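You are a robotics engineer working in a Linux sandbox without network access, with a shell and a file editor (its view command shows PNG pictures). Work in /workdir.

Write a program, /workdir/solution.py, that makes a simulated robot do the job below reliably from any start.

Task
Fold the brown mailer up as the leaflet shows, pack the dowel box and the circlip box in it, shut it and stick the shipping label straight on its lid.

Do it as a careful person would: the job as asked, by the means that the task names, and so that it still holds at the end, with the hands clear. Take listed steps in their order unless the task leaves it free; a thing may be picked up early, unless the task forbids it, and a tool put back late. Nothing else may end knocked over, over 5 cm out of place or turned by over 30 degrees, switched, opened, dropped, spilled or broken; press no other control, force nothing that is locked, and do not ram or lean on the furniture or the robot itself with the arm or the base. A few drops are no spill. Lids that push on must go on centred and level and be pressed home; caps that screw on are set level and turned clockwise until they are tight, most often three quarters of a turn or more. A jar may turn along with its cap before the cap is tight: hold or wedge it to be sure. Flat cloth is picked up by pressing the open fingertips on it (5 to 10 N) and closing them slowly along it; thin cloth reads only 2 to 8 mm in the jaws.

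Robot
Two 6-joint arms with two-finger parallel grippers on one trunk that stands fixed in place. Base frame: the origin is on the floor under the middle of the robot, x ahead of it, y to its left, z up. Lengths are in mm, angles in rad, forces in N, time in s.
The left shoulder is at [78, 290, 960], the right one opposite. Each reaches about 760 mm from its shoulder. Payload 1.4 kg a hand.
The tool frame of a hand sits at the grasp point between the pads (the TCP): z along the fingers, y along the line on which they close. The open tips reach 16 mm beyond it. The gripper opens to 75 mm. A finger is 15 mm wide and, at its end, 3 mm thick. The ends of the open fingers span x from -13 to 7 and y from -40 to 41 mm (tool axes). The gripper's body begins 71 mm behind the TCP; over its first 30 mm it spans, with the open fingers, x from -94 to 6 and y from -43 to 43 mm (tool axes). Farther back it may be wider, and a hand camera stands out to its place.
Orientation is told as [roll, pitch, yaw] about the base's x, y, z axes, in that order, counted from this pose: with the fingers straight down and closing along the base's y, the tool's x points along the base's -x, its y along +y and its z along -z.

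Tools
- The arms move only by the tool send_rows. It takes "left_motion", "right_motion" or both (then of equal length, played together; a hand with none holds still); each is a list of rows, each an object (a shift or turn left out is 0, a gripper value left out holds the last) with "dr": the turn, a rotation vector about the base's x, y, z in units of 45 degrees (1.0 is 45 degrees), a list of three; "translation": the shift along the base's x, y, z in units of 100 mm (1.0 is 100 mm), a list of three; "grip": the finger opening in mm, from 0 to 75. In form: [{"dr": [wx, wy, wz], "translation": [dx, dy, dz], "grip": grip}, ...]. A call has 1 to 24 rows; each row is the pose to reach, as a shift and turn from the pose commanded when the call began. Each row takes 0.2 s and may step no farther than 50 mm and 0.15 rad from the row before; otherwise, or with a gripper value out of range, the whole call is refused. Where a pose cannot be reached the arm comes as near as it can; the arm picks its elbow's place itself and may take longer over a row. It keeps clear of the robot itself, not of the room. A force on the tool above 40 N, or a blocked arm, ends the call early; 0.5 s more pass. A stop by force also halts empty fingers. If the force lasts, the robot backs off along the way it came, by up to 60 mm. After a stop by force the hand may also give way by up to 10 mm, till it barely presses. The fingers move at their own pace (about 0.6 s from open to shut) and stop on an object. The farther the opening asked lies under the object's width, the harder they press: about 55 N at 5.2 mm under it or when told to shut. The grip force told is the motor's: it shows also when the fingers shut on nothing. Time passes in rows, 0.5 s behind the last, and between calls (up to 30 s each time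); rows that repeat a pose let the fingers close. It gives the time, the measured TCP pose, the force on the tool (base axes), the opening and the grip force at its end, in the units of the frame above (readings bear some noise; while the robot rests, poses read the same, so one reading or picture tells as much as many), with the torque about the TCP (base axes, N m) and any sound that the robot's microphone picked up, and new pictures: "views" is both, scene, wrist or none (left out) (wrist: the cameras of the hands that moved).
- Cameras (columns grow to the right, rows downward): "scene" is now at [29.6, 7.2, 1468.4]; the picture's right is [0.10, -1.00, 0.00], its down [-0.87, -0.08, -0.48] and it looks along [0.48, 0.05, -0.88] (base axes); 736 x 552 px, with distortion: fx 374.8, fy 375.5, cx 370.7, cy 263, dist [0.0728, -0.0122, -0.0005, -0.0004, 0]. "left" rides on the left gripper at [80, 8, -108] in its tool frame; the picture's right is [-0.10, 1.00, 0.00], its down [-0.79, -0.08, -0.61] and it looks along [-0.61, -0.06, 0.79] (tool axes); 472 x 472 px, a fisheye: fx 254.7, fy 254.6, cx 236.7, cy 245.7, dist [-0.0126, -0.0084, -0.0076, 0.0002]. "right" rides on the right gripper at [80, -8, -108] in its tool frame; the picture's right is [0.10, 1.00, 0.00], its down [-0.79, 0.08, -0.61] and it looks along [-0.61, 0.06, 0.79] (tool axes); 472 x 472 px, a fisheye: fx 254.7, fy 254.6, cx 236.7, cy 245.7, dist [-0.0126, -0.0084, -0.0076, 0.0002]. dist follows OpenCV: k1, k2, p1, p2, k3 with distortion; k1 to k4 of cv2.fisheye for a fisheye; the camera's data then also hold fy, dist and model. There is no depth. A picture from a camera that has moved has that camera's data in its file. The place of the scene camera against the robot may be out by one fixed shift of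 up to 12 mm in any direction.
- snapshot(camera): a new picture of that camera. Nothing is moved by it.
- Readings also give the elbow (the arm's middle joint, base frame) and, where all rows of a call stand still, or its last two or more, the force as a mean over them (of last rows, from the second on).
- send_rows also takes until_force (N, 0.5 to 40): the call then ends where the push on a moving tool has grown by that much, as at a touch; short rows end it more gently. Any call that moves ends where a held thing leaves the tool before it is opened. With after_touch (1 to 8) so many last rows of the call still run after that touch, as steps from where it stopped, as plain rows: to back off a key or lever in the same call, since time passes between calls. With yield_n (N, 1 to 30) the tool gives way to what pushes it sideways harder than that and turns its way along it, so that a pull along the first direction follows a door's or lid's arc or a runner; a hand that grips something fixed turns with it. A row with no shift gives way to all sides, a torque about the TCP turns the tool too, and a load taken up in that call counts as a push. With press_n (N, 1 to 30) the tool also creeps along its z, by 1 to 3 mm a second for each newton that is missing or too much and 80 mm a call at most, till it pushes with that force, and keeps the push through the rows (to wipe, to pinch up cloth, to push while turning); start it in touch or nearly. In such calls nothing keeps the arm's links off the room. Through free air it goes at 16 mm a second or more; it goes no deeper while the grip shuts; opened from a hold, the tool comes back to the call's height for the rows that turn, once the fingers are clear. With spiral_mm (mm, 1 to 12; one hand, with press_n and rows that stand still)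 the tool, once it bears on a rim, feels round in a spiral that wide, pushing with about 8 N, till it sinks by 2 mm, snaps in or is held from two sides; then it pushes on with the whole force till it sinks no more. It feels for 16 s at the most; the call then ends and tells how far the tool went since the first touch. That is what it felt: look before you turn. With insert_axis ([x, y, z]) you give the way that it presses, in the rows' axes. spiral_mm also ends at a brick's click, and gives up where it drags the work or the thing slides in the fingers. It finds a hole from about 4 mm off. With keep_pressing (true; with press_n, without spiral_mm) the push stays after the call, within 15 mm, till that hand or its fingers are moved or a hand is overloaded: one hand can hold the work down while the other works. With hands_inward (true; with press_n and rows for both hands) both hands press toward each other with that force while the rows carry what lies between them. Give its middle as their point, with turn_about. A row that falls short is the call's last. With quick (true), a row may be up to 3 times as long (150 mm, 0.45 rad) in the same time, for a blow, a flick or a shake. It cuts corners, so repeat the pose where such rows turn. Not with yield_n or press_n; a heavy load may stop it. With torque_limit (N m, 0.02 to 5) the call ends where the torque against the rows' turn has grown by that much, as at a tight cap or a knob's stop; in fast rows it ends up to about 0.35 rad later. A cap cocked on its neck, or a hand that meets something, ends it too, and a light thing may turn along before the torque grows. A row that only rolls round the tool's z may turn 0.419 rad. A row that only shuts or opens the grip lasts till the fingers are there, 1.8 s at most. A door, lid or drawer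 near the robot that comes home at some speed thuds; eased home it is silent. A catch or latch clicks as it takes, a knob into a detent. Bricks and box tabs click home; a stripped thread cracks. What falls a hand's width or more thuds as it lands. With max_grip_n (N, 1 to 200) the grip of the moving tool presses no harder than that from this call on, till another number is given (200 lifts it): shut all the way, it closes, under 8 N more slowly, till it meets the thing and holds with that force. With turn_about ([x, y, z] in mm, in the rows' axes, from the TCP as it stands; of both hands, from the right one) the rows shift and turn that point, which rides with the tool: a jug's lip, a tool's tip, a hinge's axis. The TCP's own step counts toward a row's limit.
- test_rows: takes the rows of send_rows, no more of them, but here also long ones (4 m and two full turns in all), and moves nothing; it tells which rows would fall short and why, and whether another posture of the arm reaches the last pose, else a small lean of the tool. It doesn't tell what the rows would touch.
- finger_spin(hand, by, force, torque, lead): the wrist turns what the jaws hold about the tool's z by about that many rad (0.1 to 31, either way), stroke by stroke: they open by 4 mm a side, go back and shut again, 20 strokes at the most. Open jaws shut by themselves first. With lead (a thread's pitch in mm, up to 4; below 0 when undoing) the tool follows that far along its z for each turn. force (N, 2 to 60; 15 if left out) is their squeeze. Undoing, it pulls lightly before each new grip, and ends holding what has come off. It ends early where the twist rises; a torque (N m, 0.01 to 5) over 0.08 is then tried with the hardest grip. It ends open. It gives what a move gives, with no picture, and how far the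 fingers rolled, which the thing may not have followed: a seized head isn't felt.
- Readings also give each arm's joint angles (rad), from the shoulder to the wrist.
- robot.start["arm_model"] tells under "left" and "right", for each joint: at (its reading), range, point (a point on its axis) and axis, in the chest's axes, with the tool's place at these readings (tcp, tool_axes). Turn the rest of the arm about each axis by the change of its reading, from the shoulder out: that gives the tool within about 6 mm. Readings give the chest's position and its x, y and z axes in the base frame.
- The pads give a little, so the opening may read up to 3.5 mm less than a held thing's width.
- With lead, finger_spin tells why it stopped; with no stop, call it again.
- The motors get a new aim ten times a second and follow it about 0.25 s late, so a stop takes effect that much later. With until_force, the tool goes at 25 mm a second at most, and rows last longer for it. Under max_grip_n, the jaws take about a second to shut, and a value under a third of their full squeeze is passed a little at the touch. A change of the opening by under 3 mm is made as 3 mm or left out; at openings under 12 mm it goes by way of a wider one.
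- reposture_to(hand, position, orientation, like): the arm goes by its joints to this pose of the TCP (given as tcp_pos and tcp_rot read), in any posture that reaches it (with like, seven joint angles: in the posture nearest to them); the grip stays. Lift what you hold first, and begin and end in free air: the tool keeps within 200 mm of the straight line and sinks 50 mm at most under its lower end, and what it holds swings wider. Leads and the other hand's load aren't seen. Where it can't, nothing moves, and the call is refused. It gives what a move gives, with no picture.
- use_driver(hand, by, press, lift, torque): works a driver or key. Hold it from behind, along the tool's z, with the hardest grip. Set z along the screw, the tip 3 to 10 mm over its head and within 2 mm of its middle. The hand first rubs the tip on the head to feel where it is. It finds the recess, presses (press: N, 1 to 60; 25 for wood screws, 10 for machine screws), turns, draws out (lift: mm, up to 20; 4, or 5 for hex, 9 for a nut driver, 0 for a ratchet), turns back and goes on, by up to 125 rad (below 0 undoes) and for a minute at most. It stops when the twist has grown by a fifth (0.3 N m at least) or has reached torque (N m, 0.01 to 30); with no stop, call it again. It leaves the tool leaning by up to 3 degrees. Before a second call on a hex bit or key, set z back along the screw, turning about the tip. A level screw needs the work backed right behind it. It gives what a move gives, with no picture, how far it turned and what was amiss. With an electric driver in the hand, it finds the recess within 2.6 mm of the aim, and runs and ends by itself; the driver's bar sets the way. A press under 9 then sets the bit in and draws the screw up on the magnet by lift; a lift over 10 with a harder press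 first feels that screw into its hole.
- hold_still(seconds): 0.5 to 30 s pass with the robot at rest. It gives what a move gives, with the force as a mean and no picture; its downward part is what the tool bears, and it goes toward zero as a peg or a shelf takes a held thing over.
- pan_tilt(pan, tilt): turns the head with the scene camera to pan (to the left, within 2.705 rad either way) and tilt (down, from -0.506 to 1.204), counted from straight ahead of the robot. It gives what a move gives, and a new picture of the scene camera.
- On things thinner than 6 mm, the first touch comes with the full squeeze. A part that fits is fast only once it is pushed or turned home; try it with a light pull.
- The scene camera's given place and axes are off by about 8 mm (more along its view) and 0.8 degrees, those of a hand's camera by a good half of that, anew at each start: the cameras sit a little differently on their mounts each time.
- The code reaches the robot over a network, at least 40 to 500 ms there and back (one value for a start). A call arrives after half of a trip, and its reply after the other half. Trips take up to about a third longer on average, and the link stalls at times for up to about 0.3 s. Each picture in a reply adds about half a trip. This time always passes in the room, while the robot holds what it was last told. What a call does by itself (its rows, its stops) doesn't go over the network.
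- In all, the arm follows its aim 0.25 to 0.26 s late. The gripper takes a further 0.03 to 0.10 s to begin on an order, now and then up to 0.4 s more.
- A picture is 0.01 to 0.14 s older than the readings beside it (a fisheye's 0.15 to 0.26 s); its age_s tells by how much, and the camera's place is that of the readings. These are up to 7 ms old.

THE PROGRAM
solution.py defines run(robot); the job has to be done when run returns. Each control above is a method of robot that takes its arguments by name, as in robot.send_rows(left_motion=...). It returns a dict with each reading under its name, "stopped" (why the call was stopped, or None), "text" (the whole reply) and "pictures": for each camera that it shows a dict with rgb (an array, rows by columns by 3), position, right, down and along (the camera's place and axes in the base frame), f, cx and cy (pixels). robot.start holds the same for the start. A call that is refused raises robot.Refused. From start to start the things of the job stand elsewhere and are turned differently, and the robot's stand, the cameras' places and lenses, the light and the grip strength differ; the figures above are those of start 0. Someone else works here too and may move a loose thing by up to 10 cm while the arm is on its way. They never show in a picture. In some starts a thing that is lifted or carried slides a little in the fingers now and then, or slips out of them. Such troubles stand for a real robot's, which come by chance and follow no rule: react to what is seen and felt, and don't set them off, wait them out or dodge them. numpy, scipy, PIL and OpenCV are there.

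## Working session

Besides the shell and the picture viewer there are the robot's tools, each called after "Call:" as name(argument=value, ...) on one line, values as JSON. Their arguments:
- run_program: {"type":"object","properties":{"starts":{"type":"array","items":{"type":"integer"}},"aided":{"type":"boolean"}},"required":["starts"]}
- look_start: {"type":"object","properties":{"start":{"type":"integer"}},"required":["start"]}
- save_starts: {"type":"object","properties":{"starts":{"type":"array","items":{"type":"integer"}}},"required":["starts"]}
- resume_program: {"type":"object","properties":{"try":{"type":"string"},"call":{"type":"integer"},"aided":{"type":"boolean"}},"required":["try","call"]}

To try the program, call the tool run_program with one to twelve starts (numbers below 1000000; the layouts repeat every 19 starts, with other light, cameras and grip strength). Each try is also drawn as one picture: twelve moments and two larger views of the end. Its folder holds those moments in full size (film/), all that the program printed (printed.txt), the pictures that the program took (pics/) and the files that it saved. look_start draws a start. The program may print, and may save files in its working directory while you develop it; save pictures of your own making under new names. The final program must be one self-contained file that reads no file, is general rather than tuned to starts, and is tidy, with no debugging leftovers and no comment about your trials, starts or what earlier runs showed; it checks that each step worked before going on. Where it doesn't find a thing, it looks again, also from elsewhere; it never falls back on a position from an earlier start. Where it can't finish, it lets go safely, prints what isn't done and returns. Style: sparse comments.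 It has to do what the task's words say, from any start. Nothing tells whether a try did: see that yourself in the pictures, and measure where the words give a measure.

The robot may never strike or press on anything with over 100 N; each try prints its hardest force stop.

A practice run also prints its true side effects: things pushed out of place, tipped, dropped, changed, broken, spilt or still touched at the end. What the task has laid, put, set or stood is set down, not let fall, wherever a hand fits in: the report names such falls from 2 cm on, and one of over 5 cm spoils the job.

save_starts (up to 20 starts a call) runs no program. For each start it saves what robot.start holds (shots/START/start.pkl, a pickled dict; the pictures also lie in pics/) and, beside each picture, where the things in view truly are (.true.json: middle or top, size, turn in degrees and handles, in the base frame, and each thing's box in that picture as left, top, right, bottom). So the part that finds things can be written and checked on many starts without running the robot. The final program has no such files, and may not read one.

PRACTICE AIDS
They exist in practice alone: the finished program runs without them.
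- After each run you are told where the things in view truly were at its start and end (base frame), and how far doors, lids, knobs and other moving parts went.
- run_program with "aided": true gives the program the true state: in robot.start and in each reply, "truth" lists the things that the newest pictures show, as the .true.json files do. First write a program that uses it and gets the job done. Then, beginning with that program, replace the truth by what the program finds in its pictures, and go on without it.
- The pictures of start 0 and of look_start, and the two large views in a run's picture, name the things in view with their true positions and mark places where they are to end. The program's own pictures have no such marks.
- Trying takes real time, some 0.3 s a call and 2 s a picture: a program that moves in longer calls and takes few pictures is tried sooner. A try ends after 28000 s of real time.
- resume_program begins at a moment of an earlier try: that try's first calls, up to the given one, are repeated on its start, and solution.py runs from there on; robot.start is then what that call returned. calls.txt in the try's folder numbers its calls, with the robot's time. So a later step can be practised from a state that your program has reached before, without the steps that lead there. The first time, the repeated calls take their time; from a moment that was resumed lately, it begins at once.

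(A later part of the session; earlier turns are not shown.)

View /tmp/a.png

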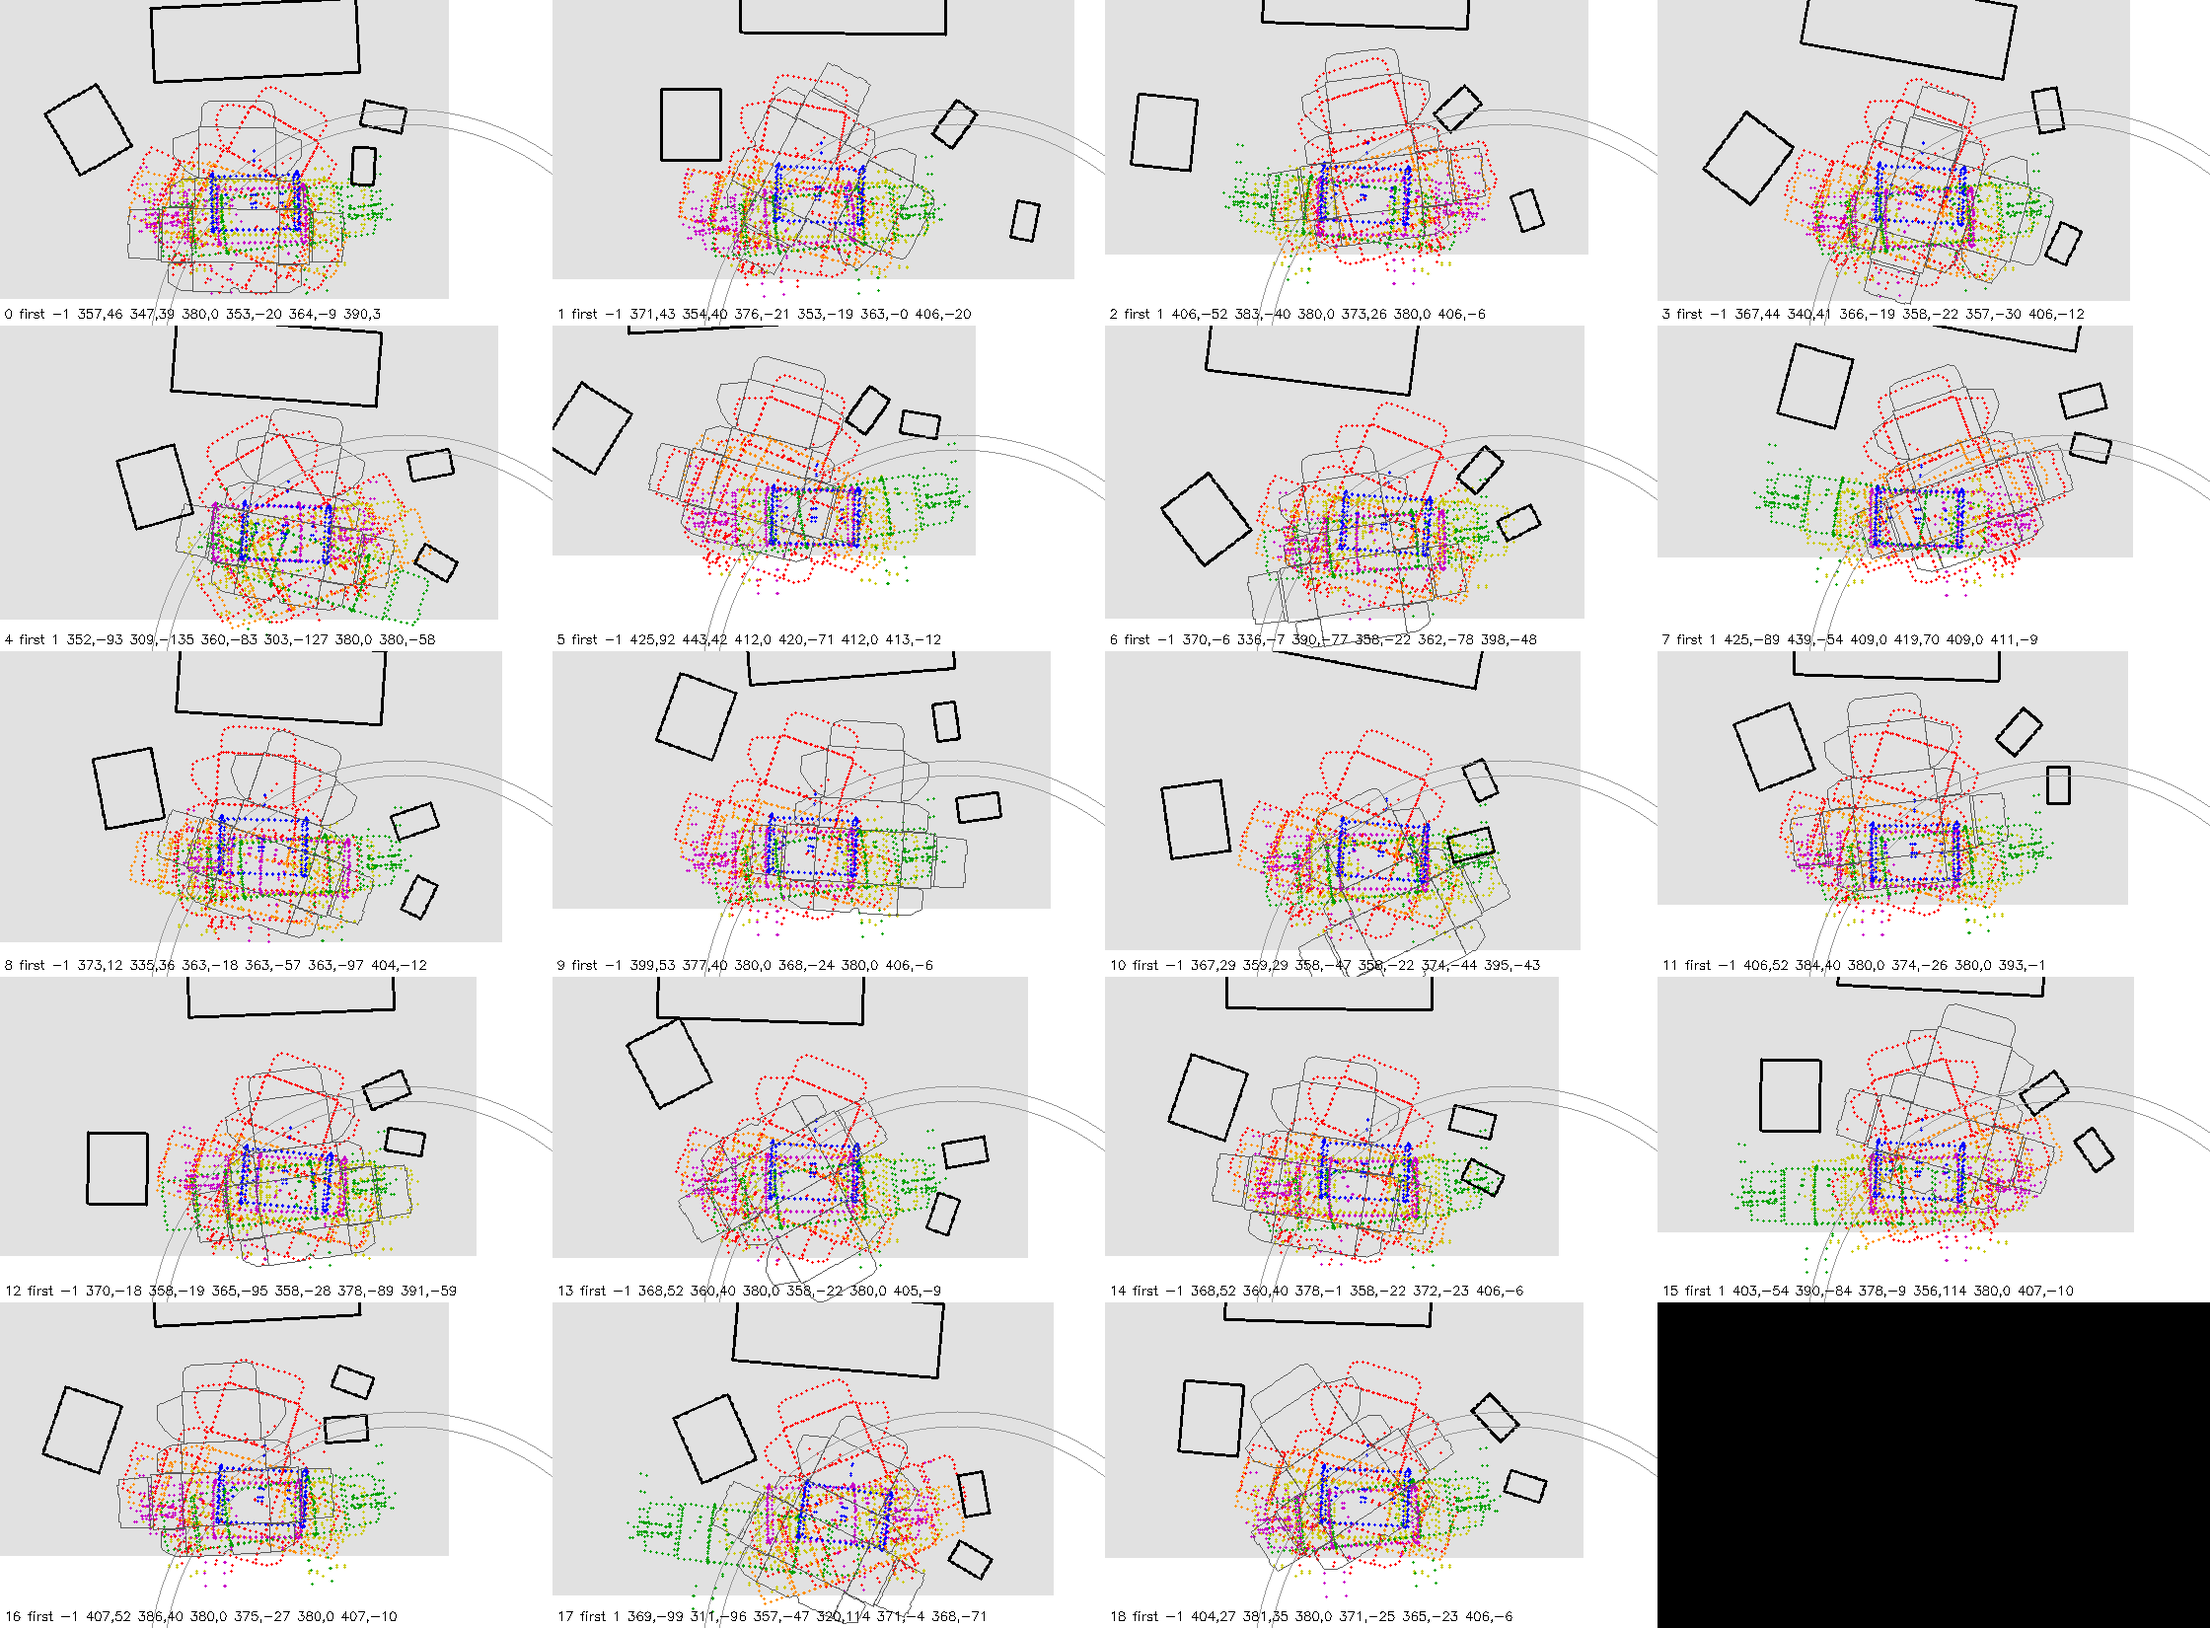

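```bash
cd /workdir && echo '{}' > dev/cfg.json && wc -l src/*.py && cat src/i_job.py
```

```text
  171 src/a_geometry.py
  133 src/b_arm.py
   63 src/c_mailer.py
  263 src/d_vision.py
   77 src/e_sight.py
  183 src/f_motion.py
  333 src/g_paths.py
  219 src/h_plan.py
  638 src/i_job.py
 2080 total
# ---------------------------------------------------------------- the job

ONE_LAYER, TWO_LAYERS = (1.0, 3.9), (3.3, 8.0)
SHUT, *AJAR = ({'lid': lid, 'tuck': tuck} for lid, tuck in ((90, 88), (72, 90), (60, 75), (60, 10)))
HEAD_TILT = 1.08


def expect(condition, trouble):
    if not condition:
        raise Unfinished(trouble)


class Job:
    """The steps of the job. `first` is the hand that begins the folding."""

    def __init__(self, robot):
        self.body = Body(robot)
        self.sight = Sight(list(self.body.arms.values()))
        self.mailer = self.room = self.label = self.first = self.label_grasp = None
        self.boxes, self.pinches, self.exits = {}, {}, {}

    # ---- moving in the mailer's frame

    def placed(self, side, ways):
        return [way.placed(self.mailer.frame, side) for way in ways]

    def move(self, side, ways, wait=0):
        self.body.move({side: self.placed(side, ways)}, wait)

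    def travel(self, side, way, height=110):
        self.body.travel({side: way.placed(self.mailer.frame, side)}, TABLE + height)

    def lag(self, side, way):
        return self.body.lag(side, *self.placed(side, [way])) @ self.mailer.frame[:3, :3] * (side, 1, 1)

    def rest(self, side):
        self.travel(side, REST)

    def pinch(self, side, ways, layers=ONE_LAYER):
        self.move(side, ways, wait=3)
        return layers[0] < self.body.gap(side) < layers[1]

    def press(self, side, way, height=100):
        self.travel(side, way.but(12 * UP, force=TCP), height)
        self.body.holds[side] = self.body.press(side, way.placed(self.mailer.frame, side))
        self.exits[side] = [way.but(force=TCP, pace=20), way.but(28 * UP, force=TCP, pace=20)]

    def hold(self, side, way, leave):
        """The hand, which has pinched the card, takes over the holding."""
        self.pinches[side], self.exits[side] = way, leave
        self.renew_hold(side)

    def renew_hold(self, side):
        self.body.holds[side], = self.placed(side, [self.pinches[side]])
        self.body.move({side: [self.body.holds[side]]}, wait=1)

    def release(self, side):
        if self.body.holds.pop(side, None):
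            self.move(side, self.exits.pop(side))

    def hold_front(self, side, angle):
        self.hold(side, by_front_wall(angle).but(force=-13 * UP, pace=8), leave_front(angle))

    def take_front(self, side, angle):
        for _ in range(3):
            way = by_front_wall(angle)
            self.travel(side, way.but(45 * UP, grip=34))
            self.move(side, [way])
            if self.pinch(side, [way.but(grip=0)]):
                self.hold_front(side, angle)
                return self.hand_over(side)
            self.move(side, [way.but(grip=34), way.but(45 * UP)])
            self.rest(side)
            self.look()
        raise Unfinished('the front wall could not be gripped')

    def take_lid(self, side, lean, force):
        for _ in range(3):
            far, near = reach_for_lid(self.mailer.folds['back'], self.mailer.folds['lid'])
            self.travel(side, far)
            self.move(side, [near])
            if self.pinch(side, [near.but(grip=30), near.but(grip=0)]):
                way = LID_GRIP.hold(lean, force)
                if -side in self.body.holds:
                    self.move(side, [way.but(force=(0, -6, -4))], wait=2)
                for push in (0, 2, 4):
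                    self.hold(side, way.but(force=way.force - (0, push, 0)), LID_GRIP.leave(lean))
                    if self.lag(side, way)[1] < 5:
                        break
                self.fold({'back': 91, 'lid': lean - 1})
                return self.hand_over(side)
            self.move(side, [near, far])
            self.look({'back': 10, 'lid': 15})
        raise Unfinished('the lid could not be gripped')

    def hand_over(self, side):
        if -side in self.body.holds:
            self.release(-side)
            self.rest(-side)
        self.look()

    def carry(self, stage, angle):
        """The hand on the front wall slides the mailer to a place that suits the stage."""
        side, = self.body.holds
        goal = self.room.best_place(stage)
        way = by_front_wall(angle).but(force=-1.5 * UP, pace=12)
        for _ in range(2):
            if self.room.suits(self.mailer.place, goal, stage):
                return
            self.rest(-side)
            places = np.linspace(self.mailer.place, self.mailer.place + offset(self.mailer.place, goal), 6)
            path = pushing([way.placed(planar(place), side) for place in places], 1.5)
            self.body.move({side: path}, wait=1)
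            self.body.holds[side] = path[-1].but(self.body.lag(side, path[-1]) * (-1, -1, 0))
            self.body.move({side: [self.body.holds[side]]}, wait=1)
            self.mailer = Mailer(goal, self.mailer.folds)
            self.look(reach=20)
            self.renew_hold(side)

    # ---- looking

    def view(self, side=None):
        arm = self.body.arms.get(side)
        return self.sight.view(self.body.call('snapshot', camera=arm.name if arm else 'scene'), arm)

    def fold(self, folds):
        self.mailer = self.mailer.changed(folds)

    def look(self, doubts=(), reach=10, choices=()):
        """Brings the mailer's place up to date, and the folds that are in doubt or may be any of the choices."""
        view = self.view()
        mailer = self.mailer.changed(choices[0] if choices else ())
        mailer, share = fit_shape([view], mailer, doubts, reach)
        if choices:
            mailer = max((mailer.changed(folds) for folds in choices), key=lambda shape: likeness(view, shape))
            mailer, share = fit_shape([view], mailer, {**dict.fromkeys(choices[0], 6), **dict(doubts)}, 6)
        if share < 0.5:
            mailer, _ = search(view, mailer, range(-30, 31, 3), 130)
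            mailer, share = fit_shape([view], mailer, doubts, reach)
        expect(share > 0.3, 'the mailer is not seen as it should be')
        self.mailer = mailer
        return view

    def park(self, sides=SIDES, height=200):
        self.body.travel({side: PARKED.placed(FACING, side) for side in sides}, TABLE + height)

    def find(self, name, finder, view):
        """What the finder sees in the view, or else with the hands away and the head turned."""
        found = finder(view)
        if found is None:
            self.park()
            for pan in (0, -0.35, 0.35):
                self.body.call('pan_tilt', pan=pan, tilt=HEAD_TILT)
                found = finder(self.view())
                if found:
                    break
            self.body.call('pan_tilt', pan=0, tilt=HEAD_TILT)
        expect(found, f'the {name} was not found')
        return found

    def find_box(self, name, view):
        return self.find(name, lambda seen: find_box(seen, *BOXES[name][:2]), view)

    def find_label(self, view):
        start = self.label or Block((500, 0, 0), LABEL_SIZE, shift(0, 0, FEEDER_TOP), 'paper')
        return self.find('label', lambda seen: find_label(seen, start, 110 if self.label else 540), view)

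    def calibrate(self, looks, views=()):
        views = list(views)
        for way in looks:
            self.body.travel({side: way.placed(FACING, side) for side in SIDES}, TABLE + 100)
            self.body.dwell(0.5)
            views += [self.view(side) for side in SIDES]
        self.mailer = self.sight.learn(views, self.mailer)

    def survey(self):
        self.park()
        self.body.call('pan_tilt', pan=0, tilt=HEAD_TILT)
        view = self.view()
        self.mailer = self.find('mailer', find_blank, view)
        self.calibrate(LOOKS, [view])
        expect(min(map(self.sight.count, self.body.arms.values())) >= 2, 'the hands\' cameras did not see the mailer')
        self.label = self.find_label(view)
        self.room = Room(self.body.arms, find_table(view, self.mailer.place), self.find('leaflet', find_leaflet, view),
                         self.label)
        self.boxes = {name: self.find_box(name, view) for name in BOXES}
        self.label_grasp = self.room.label_grasp(self.label)

        def cost(side):
            stages = (front_stage(side), back_stage(side), side_stage(-side, True))
            turn = offset(self.mailer.place, stages[0].usual)[2]
            return sum(self.room.cost(self.room.best_place(stage), stage) for stage in stages) + abs(turn) / 45

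        self.first = min(SIDES, key=cost)

    # ---- the boxes

    def others(self, name, mailer=None):
        """What stands in the way of a hand at that box, with the open mailer in that frame."""
        blocks = [box for other, box in self.boxes.items() if other != name]
        return blocks + [Block((0, y, 0), size, mailer) for y, size in STANDING_SIZES if mailer is not None]

    def pick_box(self, name, box, grasp):
        """Tells whether the box came up in the hand."""
        body = self.body
        body.travel({RIGHT: grasp.but((-12, 0, 75), grip=75, pace=30).placed(box.frame)})
        body.dwell(0.5)
        view = self.view(RIGHT)
        seen, value = search(view, box, range(-10, 11, 5), 20, 2)
        seen, share = fit_shape([view], seen, reach=6)
        if value < 0.5 or share < 0.35:
            return False
        way = grasp.but(grip=box.size[1] + 22).placed(seen.frame)
        body.move({RIGHT: [way.but(22 * UP, pace=25), way]}, wait=1)
        body.move({RIGHT: [way.but(-body.lag(RIGHT, way) * 0.7, grip=0)]}, wait=4)
        if self.holds_box(name):
            body.move({RIGHT: [way.but(40 * UP, grip=None, pace=15)]})
        if not self.holds_box(name):
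            body.move({RIGHT: [way.but(20 * UP, grip=75), way.but(75 * UP, grip=75, pace=25)]})
        return self.holds_box(name)

    def holds_box(self, name):
        return abs(self.body.gap(RIGHT) + 1 - BOXES[name][0][1]) < 4

    def put_box(self, name, grasp, T, height, opening):
        """Sets the held box down in that frame, from that height."""
        body, (size, colour, _) = self.body, BOXES[name]
        above = grasp.placed(T).but(height * UP, pace=25)
        body.travel({RIGHT: above}, above.point[2])
        for _ in range(3):
            body.move({RIGHT: [above]}, wait=1)
            if not self.holds_box(name):
                return None
            held = Block((0, 0, 0), size, body.pose(RIGHT) @ inverse(grasp.pose), colour)
            held, share = fit_shape([self.view(RIGHT)], held, reach=10)
            way = grasp.placed(T @ shift(-held.place[0] * (share > 0.4), 0, 0))
            way = way.but(-body.lag(RIGHT, above) * (0.7, 0.7, 0))
            body.move({RIGHT: [way.but(height * UP), way.but(12 * UP, pace=14), way.but(force=-2 * UP, pace=4)]}, wait=1)
            if body.lag(RIGHT, way)[2] < 24:
                body.move({RIGHT: [way.but(grip=size[1] + opening)]}, wait=2)
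                return body.move({RIGHT: [way.but(20 * UP), way.but(height * UP, pace=20)]})
        raise Unfinished(f'the {name} could not be set down')

    def stage_box(self, name, swept, mailer):
        """Sees to it that the box lies clear of those points and can be gripped beside the open mailer."""
        body, room = self.body, self.room
        for _ in range(5):
            box = self.boxes[name] = self.find_box(name, self.view())
            later = self.others(name, mailer)
            if box.distance(swept).min() > 22 and room.best_grasp(box, later)[0] < 8:
                return
            now = later if self.mailer.folds['back'] > 45 else self.others(name)
            cost, box, grasp = room.best_grasp(box, now, (PACKING_PITCH, -5, 12))
            if cost > 10 and np.hypot(*(box.place[:2] - body.arms[RIGHT].base[:2])) > 520:
                above, *ways = room.pull(box)
                body.travel({RIGHT: above})
                body.move({RIGHT: ways})
            elif self.pick_box(name, box, grasp):
                self.put_box(name, grasp, room.parking(box, grasp, later, swept).frame, 40, 20)
            self.park([RIGHT], 110)
        self.boxes[name] = self.find_box(name, self.view())

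    def clear_table(self):
        """Moves the boxes that lie where the mailer or a hand will pass."""
        room, first = self.room, self.first
        stages = [front_stage(first), back_stage(first), ear_stage(), side_stage(-first, True),
                  side_stage(first, False), self.label_grasp[-1]]
        places = [room.best_place(stage) for stage in stages]
        dragged = [between(self.mailer.place, places[0], t) for t in np.linspace(0.1, 1, 10)]
        swept = room.swept(stages + [Stage([])] * len(dragged), places + dragged)
        self.park()
        for name in sorted(BOXES, key=lambda name: self.boxes[name].place[0]):
            self.stage_box(name, swept, planar(places[-1]))

    # ---- folding

    def drag_blank(self):
        stage = front_stage(self.first)
        goal = self.room.best_place(stage)
        aside = {side: Way((235, 330, 130), hand(50, -20), grip=0, pace=45).placed(FACING, side) for side in SIDES}
        self.body.travel(aside)
        self.look(reach=14)
        for _ in range(12):
            before = self.mailer.place
            if self.room.suits(before, goal, stage):
                break
            paths, end = self.room.drag_stroke(self.mailer.place, goal)
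            self.body.travel({side: path[0].but(12 * UP, force=TCP, pace=30) for side, path in paths.items()},
                             TABLE + 50)
            self.body.move({side: [path[0].but(-2 * UP, force=TCP, pace=5), path[0].but(force=-6 * UP, pace=8), *path,
                                   path[-1].but(force=-UP), path[-1].but(25 * UP, force=TCP)]
                            for side, path in paths.items()})
            self.body.travel(aside, TABLE + 60)
            self.mailer = Mailer(end)
            self.look(reach=20)
            near = (abs(offset(self.mailer.place, goal)) < (20, 20, 7)).all()
            if near and (abs(offset(before, self.mailer.place)) < (3, 3, 1)).all():
                break
        else:
            raise Unfinished('the mailer could not be brought within reach')
        self.calibrate(LOOKS[1:3], [self.view()])

    def hook(self, side, hook):
        """Tells whether the pad got under the flap's edge."""
        self.travel(side, hook.above, 95)
        self.move(side, hook.land)
        self.move(side, hook.pick)
        if self.lag(side, hook.pick[-1]) @ hook.out > -14:
            self.move(side, hook.walk)
            if self.lag(side, hook.walk[-1]) @ hook.out > -14:
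                return True
        self.move(side, [hook.above.but(30 * UP)])
        return False

    def raise_front(self):
        side = self.first
        self.rest(side)
        self.press(-side, PRESS_BACK)
        for _ in range(6):
            self.look({'back': 3})
            if self.hook(side, FRONT_HOOK):
                self.move(side, TIP_FLOOR, wait=1)
                if self.pinch(side, PINCH_FRONT):
                    break
            self.rest(side)
        else:
            raise Unfinished('the front wall could not be lifted')
        self.release(-side)
        self.move(-side, CLEAR_OF_BACK)
        self.move(side, LOWER_FLOOR, wait=1)
        self.fold({'front': 89, 'back': 42})
        self.look({'back': 8})
        self.press(-side, PRESS_FLOOR, 120)
        self.move(side, FRONT_OVER, wait=2)
        self.body.dwell(6)
        self.move(side, FRONT_BACK)
        self.fold({'front': 89, ('front ear', RIGHT): -42, ('front ear', LEFT): -42})
        self.look({'back': 5})
        if self.pinch(side, REGRIP_FRONT):
            self.hold_front(side, 88)
            self.hand_over(side)
        else:
            self.move(side, leave_front(88))
            self.take_front(side, 88)

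    def raise_back(self):
        side = -self.first
        self.carry(back_stage(self.first), 88)
        raised = {'back': 82, 'lid': -30, **{('back ear', end): -13 for end in SIDES}}
        for _ in range(3):
            far, near, *pinch = reach_for_wing(self.mailer.folds['back'], self.mailer.folds['lid'])
            self.travel(side, far, 120)
            self.move(side, [near], wait=1)
            if self.pinch(side, pinch):
                self.move(side, BACK_OVER, wait=1)
                self.body.dwell(6)
                self.move(side, BACK_BACK)
            else:
                self.move(side, [near, far])
            self.rest(side)
            self.look({'back': 8, 'lid': 8}, choices=[raised, {**dict.fromkeys(raised, 0), 'back': 42}])
            if self.mailer.folds['back'] > 68:
                return
        raise Unfinished('the back wall could not be raised')

    def fold_ear(self, side, ear):
        end = EARS[ear]
        for _ in range(3):
            near, push, leave = ear_paths(end, self.mailer.folds['back' if end > 0 else 'front'])
            self.travel(side, near[0])
            self.move(side, near[1:] + push, wait=1)
            self.body.dwell(3)
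            self.move(side, leave)
            self.rest(side)
            self.look({'back': 8, 'lid': 6}, choices=[{(ear, side): angle} for angle in range(90, -50, -15)])
            if self.mailer.folds[ear, side] > 65:
                return
        raise Unfinished(f'a {ear} could not be folded in')

    def fold_ears(self):
        self.carry(ear_stage(), 88)
        for side in (-self.first, self.first):
            if side in self.body.holds:
                self.take_front(-side, 88)
            for ear in EARS:
                self.fold_ear(side, ear)

    def raise_side(self, side):
        for _ in range(4):
            if self.hook(side, SIDE_HOOK):
                self.move(side, CURL, wait=1)
                if self.pinch(side, [PINCH_SIDE]):
                    self.move(side, RAISE_SIDE, wait=1)
                    self.move(side, LEAVE_SIDE + BEHIND_SIDE[:1])
                    self.fold(side_folds(side, 44, 8, 5))
                    self.look({'back': 5, 'lid': 5})
                    return
            self.rest(side)
            self.look()
        raise Unfinished('a side wall could not be lifted')

    def roll_side(self, side):
        """Tells whether the inner wall went down inside."""
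        self.move(side, BEHIND_SIDE + ROLL_OVER, wait=1)
        for path in (ROLL_DOWN[:2], ROLL_DOWN[2:]):
            self.move(side, path, wait=1)
            if self.lag(side, path[-1])[2] > 13:
                self.move(side, [ROLL_OVER[-1].but(35 * UP, force=TCP, pace=20)])
                return False
        return True

    def seat_side(self, side):
        """Tells whether the tabs clicked; at the end the hand's body bears on the wall's top."""
        clicks = self.body.clicks
        for start in (SWING_SIDE, [], SQUEEZE_SIDE, [], SQUEEZE_SIDE):
            with suppress(Stopped):
                self.move(side, start + SEAT_SIDE)
            if self.body.clicks > clicks:
                break
        self.move(side, OFF_SIDE)
        return self.body.clicks > clicks

    def latch_side(self, side):
        locked = {**side_folds(side), **ear_folds(90, [side])}
        sprung = [side_folds(side, 50, 38, inner) for inner in (15, 40, 68)]
        for _ in range(4):
            self.renew_hold(-side)
            self.fold({'back': 91, 'lid': -27})
            stands = self.mailer.folds['outer', side] > 75
            self.travel(side, OFF_SIDE[-1] if stands else BEHIND_SIDE[0], 95)
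            if stands:
                self.move(side, OFF_SIDE[2:3])
            clicked = (stands or self.roll_side(side)) and self.seat_side(side)
            self.rest(side)
            self.look({'back': 5, 'lid': 5}, choices=[locked, *sprung])
            if clicked and self.mailer.folds['outer', side] > 75:
                self.fold({**locked, 'front': 89, 'back': 91})
                return
        raise Unfinished('an inner wall did not lock')

    def first_side(self):
        side = -self.first
        self.carry(side_stage(side, True), 88)
        self.take_lid(-side, -25, 12)
        self.raise_side(side)
        self.latch_side(side)

    def second_side(self):
        side = self.first
        self.take_front(-side, 93)
        self.carry(side_stage(side, False), 93)
        self.raise_side(side)
        self.latch_side(side)

    def pack_box(self, name):
        _, colour, place = BOXES[name]
        for _ in range(5):
            self.stage_box(name, apply(self.mailer.frame, FLOOR_CORNERS), self.mailer.frame)
            _, box, grasp = self.room.best_grasp(self.boxes[name], self.others(name, self.mailer.frame))
            if self.pick_box(name, box, grasp):
                self.look({'lid': 8})
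                T = self.mailer.frame
                if apply(inverse(T), box.frame[:3, 3])[0] > 160:
                    beside = grasp.placed(T @ planar((220, -15, place[2]), 40))
                    self.body.travel({RIGHT: beside}, beside.point[2])
                self.put_box(name, grasp, T @ planar(place, CARD), 86, 7)
            self.park([RIGHT], 110)
            view = self.look({'lid': 8})
            if colour_inside(view, self.mailer, colour) > 250:
                return self.boxes.pop(name)
        raise Unfinished(f'the {name} is not in the mailer')

    def pack(self):
        self.carry(self.label_grasp[-1], 93)
        for side in SIDES:
            self.release(side)
        self.park()
        self.look({'lid': 8})
        for name in BOXES:
            self.pack_box(name)

    # ---- the lid

    def fold_wing(self, side):
        grip, (near, sweep) = WING_GRIPS[side], WINGS[side]
        for _ in range(3):
            self.travel(side, near[0], 130)
            self.move(side, near[1:])
            self.move(side, sweep)
            if self.pinch(side, [grip.way(0, grip=0, pace=6)], TWO_LAYERS):
                self.hold(side, grip.hold(0, 18 if grip.flip > 0 else 12), grip.leave(0))
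                self.fold({('wing', side): 172})
                return
            self.move(side, grip.leave(0))
            self.look()
        raise Unfinished('a wing of the lid could not be folded')

    def fold_wings(self):
        self.take_lid(LEFT, 0, 18)
        self.fold_wing(RIGHT)
        self.release(LEFT)
        self.move(LEFT, [Way((200, 20, 190), hand(yaw, 0)) for yaw in (60, 0, -40)])
        self.look()
        self.fold_wing(LEFT)
        self.release(RIGHT)
        self.fold({('wing', RIGHT): 104})
        self.look()

    def fold_tuck(self):
        self.move(RIGHT, REACH_TUCK[:-1])
        for effort in (1.15, 1.45, 1.75):
            self.move(RIGHT, REACH_TUCK[-1:])
            for path in ([way.but(force=effort * way.force) for way in SWEEP_TUCK[:4]], SWEEP_TUCK[4:]):
                self.body.move({RIGHT: self.placed(RIGHT, path)}, wait=1, share=0.55)
                if self.lag(RIGHT, path[-1])[1] > 13:
                    self.move(RIGHT, [path[-1].but((0, 40, 0), grip=68, force=TCP, pace=20)])
                    break
            else:
                return
        raise Unfinished('the tuck flap could not be folded')

    def shut_lid(self):
        body = self.body
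        self.fold_tuck()
        turning = [WING_GRIPS[LEFT].hold(lean, 10) for lean in HALF_SHUT]
        body.move({RIGHT: self.placed(RIGHT, STEER_HALF), LEFT: self.placed(LEFT, turning)}, wait=1)
        del body.holds[LEFT]
        self.move(LEFT, LEAVE_HALF)
        self.move(LEFT, [Way((190, 40, 150), hand(yaw, 0, roll), grip=0) for yaw, roll in ((-60, 25), (0, 20), (50, 5))]
                  + REACH_BACK)
        self.fold({'lid': 41, 'tuck': 114, ('wing', LEFT): 103})
        self.look()
        stop = BACKSTOP.but(force=(0, -3, 0))
        body.move({RIGHT: self.placed(RIGHT, STEER_DOWN + TUCK_IN),
                   LEFT: self.placed(LEFT, [stop] * len(STEER_DOWN) + [BACKSTOP] * len(TUCK_IN))}, wait=1)
        body.move({RIGHT: self.placed(RIGHT, OFF_LID),
                   LEFT: self.placed(LEFT, [BACKSTOP.but((20, 20, 10), pace=25), BACKSTOP.but((190, 11, 68), pace=25)])})
        self.fold({'lid': 84, 'tuck': 96})
        self.press(RIGHT, PRESS_LID, 90)
        self.release(RIGHT)
        self.rest(RIGHT)
        self.fold(SHUT)
        self.look()
        view = self.view(RIGHT)
        seen = fit_shape([view], self.mailer, reach=6)[0]
        expect(max((SHUT, *AJAR), key=lambda folds: likeness(view, seen.changed(folds))) is SHUT, 'the lid is not shut')

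    # ---- the label

    def take_label(self):
        body, (heading, slope, *_) = self.body, self.label_grasp
        self.park([LEFT])
        self.label = self.find_label(self.view())
        ways = [way.placed(self.label.frame) for way in taking_label(heading, slope)]
        body.travel({LEFT: ways[0]}, TABLE + 165)
        body.move({LEFT: ways[1:3]}, wait=1)
        body.move({LEFT: ways[3:4]}, wait=3)
        body.move({LEFT: ways[4:]}, wait=1)

    def label_on_lid(self):
        """The label's place in the mailer's frame, if it lies on the lid."""
        views = [self.view(), self.view(RIGHT)]
        label = Block((*LABEL_SPOT[:2], 0), LABEL_SIZE, self.mailer.frame @ shift(0, 0, HEIGHT), 'paper')
        starts = [label] + [search(view, label, range(-30, 31, 5), 30, 2)[0] for view in views]
        label, share = max((fit_shape(views, start, reach=8) for start in starts), key=lambda fit: fit[1])
        return label.place if share > 0.4 and sum(likeness(view, label) for view in views) > 150 else None

    def lay_label(self):
        """Lays the held label straight on the lid; gives the frame of the hand's path, if the label is there."""
        heading, _, slope, _ = self.label_grasp
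        self.look()
        self.travel(RIGHT, WATCH)
        T = self.mailer.frame
        lay = [laying(angle, heading, slope) for angle in (43, 35, 25, 15, 5)]
        self.body.travel({LEFT: lay[0].but(25 * UP).placed(T)}, TABLE + 160)
        for last in (False, False, True):
            self.body.move({LEFT: [way.placed(T) for way in (lay[0].but(25 * UP), *lay)]}, wait=1)
            place = self.label_on_lid()
            if place is not None and (last or (abs(place - LAID) < (12, 8, 5)).all()):
                return T
            self.body.move({LEFT: [way.placed(T) for way in (*lay[::-1], lay[0].but(25 * UP))]})
            if place is None:
                return None
            T = T @ planar(LAID, 0) @ inverse(planar(place, 0))

    def stick_label(self):
        body, (heading, _, slope, _) = self.body, self.label_grasp
        for _ in range(3):
            self.take_label()
            T = self.lay_label()
            if T is not None:
                break
        else:
            raise Unfinished('the label did not come along')
        self.press(RIGHT, dab(0, 25))
        opened, *away = (way.placed(T) for way in leaving_label(heading, slope))
        body.move({LEFT: [opened]}, wait=3, share=0)
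        body.move({LEFT: away}, share=0)
        self.park([LEFT], 150)
        for x, y in ((0, 0), (-18, -28), (18, -28), (18, 28), (-18, 28)):
            self.release(RIGHT)
            self.press(RIGHT, dab(x, y), 75)
        self.release(RIGHT)
        self.travel(RIGHT, WATCH)
        self.look()
        place = self.label_on_lid()
        self.park()
        expect(place is not None and abs(place[2]) < 10, 'the label is not straight on the lid')

    def let_go(self):
        """Opens the hands where they are and lifts them away."""
        body = self.body
        body.holds.clear()
        for side in SIDES:
            here = Way(apply(body.pose(side), TIP), body.pose(side)[:3, :3], grip=min(body.gap(side) + 25, 75), pace=15)
            body.move({side: [here]}, wait=2)
            body.move({side: [here.but(body.pose(side)[:3, 2] * -40), here.but(body.pose(side)[:3, 2] * -40 + 60 * UP)]})

    def steps(self):
        return [('finding the things', self.survey), ('making room', self.clear_table),
                ('bringing the mailer within reach', self.drag_blank), ('the front wall', self.raise_front),
                ('the back wall', self.raise_back), ('the ears', self.fold_ears), ('one side', self.first_side),
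                ('the other side', self.second_side), ('packing', self.pack), ('the wings', self.fold_wings),
                ('shutting the lid', self.shut_lid), ('the label', self.stick_label)]


def run(robot):
    job = Job(robot)
    steps = job.steps()
    for done, (_, step) in enumerate(steps):
        try:
            step()
        except (Unfinished, robot.Refused) as trouble:
            print(f'Stopped because {trouble}. Not done: ' + ', '.join(name for name, _ in steps[done:]) + '.')
            with suppress(Unfinished, robot.Refused):
                job.let_go()
            return
    print('The mailer is folded, packed, shut and labelled.')
```

```bash
cd /workdir && cat src/h_plan.py
```

```text
# ---------------------------------------------------------------- planning

FLOOR_CORNERS = cuboid((-88, 88), (-54, 54), [0])
STANDING = {'front': 86, 'back': 80, 'lid': -30}
STANDING_SIZES = ((0, (180, 112, 66)), (85, (260, 60, 160)), (115, (150, 50, 205)))
DRAG_SPOTS = [vec(x * side, y, CARD) for side in SIDES
              for x, y in ((0, -80), (0, 170), (0, 225), (125, 10), (165, 0), (95, -82), (95, 85), (65, 170))]


def for_hand(side, *paths):
    return [(side, way) for path in paths for way in path]


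class Stage:
    """What a stretch of the work asks of the mailer's place: ways, room for the card, table under some points."""

    def __init__(self, ways, folds=(), supported=FLOOR_CORNERS, usual=(380, 0, -90)):
        self.ways, self.supported, self.usual = ways, supported, vec(*usual)
        self.card = apply(inverse(planar((0, 0, 0))), np.vstack(Mailer((0, 0, 0), folds).outlines(1))[::3])

    def placed(self, place):
        T = planar(place)
        return [(side, way.placed(T, side)) for side, way in self.ways]


def side_folds(side, outer=90, top=88, inner=91):
    return {('outer', side): outer, ('top', side): top, ('inner', side): inner}


def ear_folds(angle, sides=SIDES):
    return {(ear, side): angle for ear in EARS for side in sides}


@cache
def front_stage(first):
    ways = (for_hand(first, FRONT_HOOK.ways, TIP_FLOOR[::3], PINCH_FRONT[:1], LOWER_FLOOR[::3], FRONT_OVER[-1:])
            + for_hand(-first, [PRESS_BACK, PRESS_FLOOR], CLEAR_OF_BACK))
    return Stage(ways, supported=[*FLOOR_CORNERS, (52 * first, -119, 0)], usual=(352, -52 * first, 22 * first - 90))


@cache
def back_stage(first):
    ways = for_hand(first, [by_front_wall(88)]) + for_hand(-first, reach_for_wing(42, 0)[:2], BACK_OVER[::2], BACK_BACK[-1:])
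    return Stage(ways, {'front': 89, 'back': 42}, usual=(360, -40 * first, 15 * first - 90))


@cache
def ear_stage():
    paths = [path[1::2] for end in EARS.values() for path in ear_paths(end, 80)] + [[by_front_wall(88)]]
    return Stage(for_hand(RIGHT, *paths) + for_hand(LEFT, *paths), STANDING)


@cache
def side_stage(side, first):
    ways = for_hand(side, SIDE_HOOK.ways, CURL[::2], [PINCH_SIDE], RAISE_SIDE[::2], LEAVE_SIDE[-1:], BEHIND_SIDE,
                    ROLL_OVER[::3], [SEAT_SIDE[1], SEAT_SIDE[-1], by_front_wall(93)])
    ways += for_hand(-side, [*reach_for_lid(74, -30), LID_GRIP.way(-25)] if first else [by_front_wall(93)])
    folds = {**STANDING, **ear_folds(85), **({} if first else side_folds(-side))}
    return Stage(ways, folds, [*FLOOR_CORNERS, (240 * side, 8, 0)])


def closing_stage(heading, slope):
    packing = [box_grasp(size).placed(planar(place, CARD)) for size, _, place in BOXES.values()]
    labelling = [laying(43, heading, slope), *leaving_label(heading, slope)[::2]]
    ways = for_hand(RIGHT, packing, WINGS[RIGHT][0], WINGS[RIGHT][1][2::3], REACH_TUCK, SWEEP_TUCK[::3],
                    STEER_DOWN[::4], [PRESS_LID, dab(0, 25)])
    ways += for_hand(LEFT, reach_for_lid(90, -27), WINGS[LEFT][0], WINGS[LEFT][1][2::3], LEAVE_HALF[1:], REACH_BACK,
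                     [BACKSTOP], [way.placed(np.eye(4), LEFT) for way in labelling])
    return Stage(ways, {**STANDING, **ear_folds(90), **side_folds(RIGHT), **side_folds(LEFT)}, usual=(388, 10, -96))


class Room:
    """What stands on the table, and the choice of places and ways that keep clear of it."""

    def __init__(self, arms, table, leaflet, label):
        self.arms, (self.front, self.right), self.leaflet, self.places = arms, table, leaflet, {}
        self.feeder = Block((*apply(label.frame, (0, 31, 0))[:2], label.place[2]), (120, 144, FEEDER_TOP), np.eye(4))

    def solids(self, ways):
        """For each hand: its joints at its ways, and points on the hand and forearm."""
        for side, arm in self.arms.items():
            poses = np.array([way.pose for other, way in ways if other == side])
            if len(poses):
                q = arm.joints_for(poses)
                yield q, np.concatenate(arm.solids(q + arm.error[3:9], 50)[:-1], 1)

    def strain(self, ways, blocks=None):
        """Shortfalls of joint room and of clearance; one is slight."""
        parts = []
        for q, points in self.solids(ways):
            parts += [(11 - joint_room(q)) / 4, (50 - np.degrees(q[:, 2])) / 9,
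                      (35 - CHEST_PLATE.distance(points).min(1)) / 7]
            parts += [(28 - block.distance(points).min(1)) / 8
                      for block in ([self.leaflet, self.feeder] if blocks is None else blocks)]
        return np.maximum(np.concatenate(parts), 0)

    def inside(self, points):
        return np.minimum(points[..., 0] - self.front, points[..., 1] - self.right)

    def misfit(self, place, stage):
        card = apply(planar(place), stage.card)
        clear = [block.distance(card).min() for block in (self.leaflet, self.feeder)]
        clear.append(self.inside(apply(planar(place), stage.supported)).min())
        return np.r_[self.strain(stage.placed(place)), np.maximum(22 - vec(*clear), 0) / 4,
                     (place - stage.usual) / (60, 60, 10)]

    def cost(self, place, stage):
        return float((self.misfit(place, stage) ** 2).sum())

    def suits(self, place, goal, stage):
        off = abs(offset(place, goal))
        return (off < (7, 7, 2.5)).all() or (off < (25, 25, 7)).all() and (
            self.cost(place, stage) < self.cost(goal, stage) + 3)

    def best_place(self, stage):
        """Starts from the usual place and, where that ends badly, from the best of some others."""
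        def refined(place):
            return least_squares(self.misfit, place, x_scale=(10, 10, 2), args=(stage,), max_nfev=25).x

        def cost(place):
            return self.cost(place, stage)

        if stage not in self.places:
            places = [refined(stage.usual)]
            if cost(places[0]) > 10:
                others = sorted(stage.usual + cuboid((-60, -20, 20), range(-160, 81, 40), (-15, 0, 15)), key=cost)
                places += map(refined, others[:3])
            self.places[stage] = min(places, key=cost)
        return self.places[stage]

    def label_grasp(self, label):
        """Heading and slope of the hand that takes the label, the slope to lay it with, and the stage for that."""
        options = []
        for heading in range(-40, 51, 10):
            def taking(slope):
                ways = [way.placed(label.frame) for way in taking_label(heading, slope)]
                return (self.strain(for_hand(LEFT, ways), [self.leaflet]) ** 2).sum() + ((slope - 26) / 5) ** 2

            take = min(range(18, 41, 2), key=taking)
            for lay in (30, 38):
                stage = closing_stage(heading, lay)
                cost = taking(take) + self.cost(self.best_place(stage), stage) + (heading / 30) ** 2 + lay / 16
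                options.append((cost, heading, take, lay, stage))
        return min(options, key=lambda option: option[0])[1:]

    def swept(self, stages, places):
        """Points low over the table that the mailer or a hand will pass."""
        points = []
        for stage, place in zip(stages, places):
            points += [apply(planar(place), stage.card)]
            points += [solid.reshape(-1, 3) for _, solid in self.solids(stage.placed(place))]
        points = np.vstack(points)
        return points[points[:, 2] < TABLE + 45]

    def grasp_cost(self, box, grasp, others):
        ways = [grasp.placed(box.frame).but(height * UP) for height in (0, 35, 70, 100)]
        return float((self.strain(for_hand(RIGHT, ways), [self.leaflet, self.feeder, *others]) ** 2).sum() / 2)

    def best_grasp(self, box, others, pitches=(PACKING_PITCH,)):
        """Its cost, the box turned to suit it, and the grasp."""
        options = product((box, box.changed(by=(0, 0, 180))), [box_grasp(box.size, pitch) for pitch in pitches])
        return min(((self.grasp_cost(*option, others), *option) for option in options), key=lambda option: option[0])

    def pull(self, box):
        """Shut fingers, leaning toward the shoulder, get behind a far box and draw it nearer."""
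        toward = box.frame[:3, 3] - self.arms[RIGHT].base
        heading = np.degrees(np.arctan2(toward[1], toward[0]))
        T = planar((*box.place[:2], heading - 90))
        depth = apply(inverse(T), box.outlines()[0])[:, 1].max()
        way = Way((0, depth + 16, 5), hand(90, 0, -38), (-3, 0, 15), 0, pace=10)
        nearer = np.hypot(*toward[:2]) - 490
        return [way.but(by).placed(T) for by in (35 * UP, TCP, (0, -16 - nearer, 0), (0, -nearer, 35))]

    def parking(self, box, grasp, others, swept):
        """A near place for a box out of the way, from which it can be packed."""
        tree, options = cKDTree(swept[:, :2]), []
        for x, y, yaw in product(range(200, 700, 20), range(-500, -80, 20), (90, 135, 180, 225)):
            spot = box.changed(by=vec(x, y, yaw) - box.place)
            rim = spot.outlines()[0][::4]
            clear = min(tree.query(rim[:, :2])[0].min() - 10, self.inside(rim).min() + 15,
                        *(block.distance(rim).min() for block in (self.leaflet, *others)))
            options.append((max(35 - clear, 0) + np.linalg.norm((spot.place - box.place)[:2]) / 60, spot))
        options.sort(key=lambda option: option[0])
        return min(options[:120], key=lambda option: option[0] + self.grasp_cost(option[1], grasp, others)
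                   + self.best_grasp(option[1], others)[0])[1]

    def drag_stroke(self, place, goal):
        """Ways for both hands that press on the blank and slide it toward the goal; they slip by a third."""
        def stroke(side, spot, end):
            middle = apply(planar(place), (0, 60, 0))
            angle, move = offset(place, end)[2], apply(planar(end), (0, 60, 0)) - middle
            points = [middle + move * t + rz(angle * t) @ (apply(planar(place), spot) - middle)
                      for t in np.linspace(0, 1.45, 5)]
            turn = rz(-90) @ hand(50 * side, -20)
            return pushing([Way(point, turn, grip=0, force=-6 * UP, pace=14) for point in points], 3)

        far = max(np.linalg.norm(apply(planar(goal), spot) - apply(planar(place), spot)) for spot in DRAG_SPOTS[3::8])
        end = between(place, goal, 1 / np.ceil(far / 65))
        options = []
        for spots in permutations(DRAG_SPOTS[:8] + DRAG_SPOTS[11:], 2):
            paths = {side: stroke(side, spot, end) for side, spot in zip(SIDES, spots)}
            apart = min((b.point - a.point)[1] for a, b in zip(*paths.values()))
            if apart > 150:
                ways = [(side, way) for side in SIDES for way in paths[side][::4]]
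                edge = min(self.inside(way.point) for _, way in ways)
                middle = np.linalg.norm(np.mean(spots, 0)[:2] - (0, 50))
                cost = ((self.strain(ways) ** 2).sum() + max(20 - edge, 0) + (max(220 - apart, 0) / 40) ** 2
                        + (middle / 40) ** 2 + (max(abs(spot[0]) for spot in spots) > 150))
                options.append((cost, paths))
        return min(options, key=lambda option: option[0])[1], end


def between(place, goal, t):
    """A place on the way to the goal, turning about the middle of the blank."""
    yaw = place[2] + offset(place, goal)[2] * t
    middle = apply(planar(place), (0, 60, 0)) * (1 - t) + apply(planar(goal), (0, 60, 0)) * t
    return vec(*(middle - rz(yaw) @ (0, 60, 0))[:2], yaw)
```

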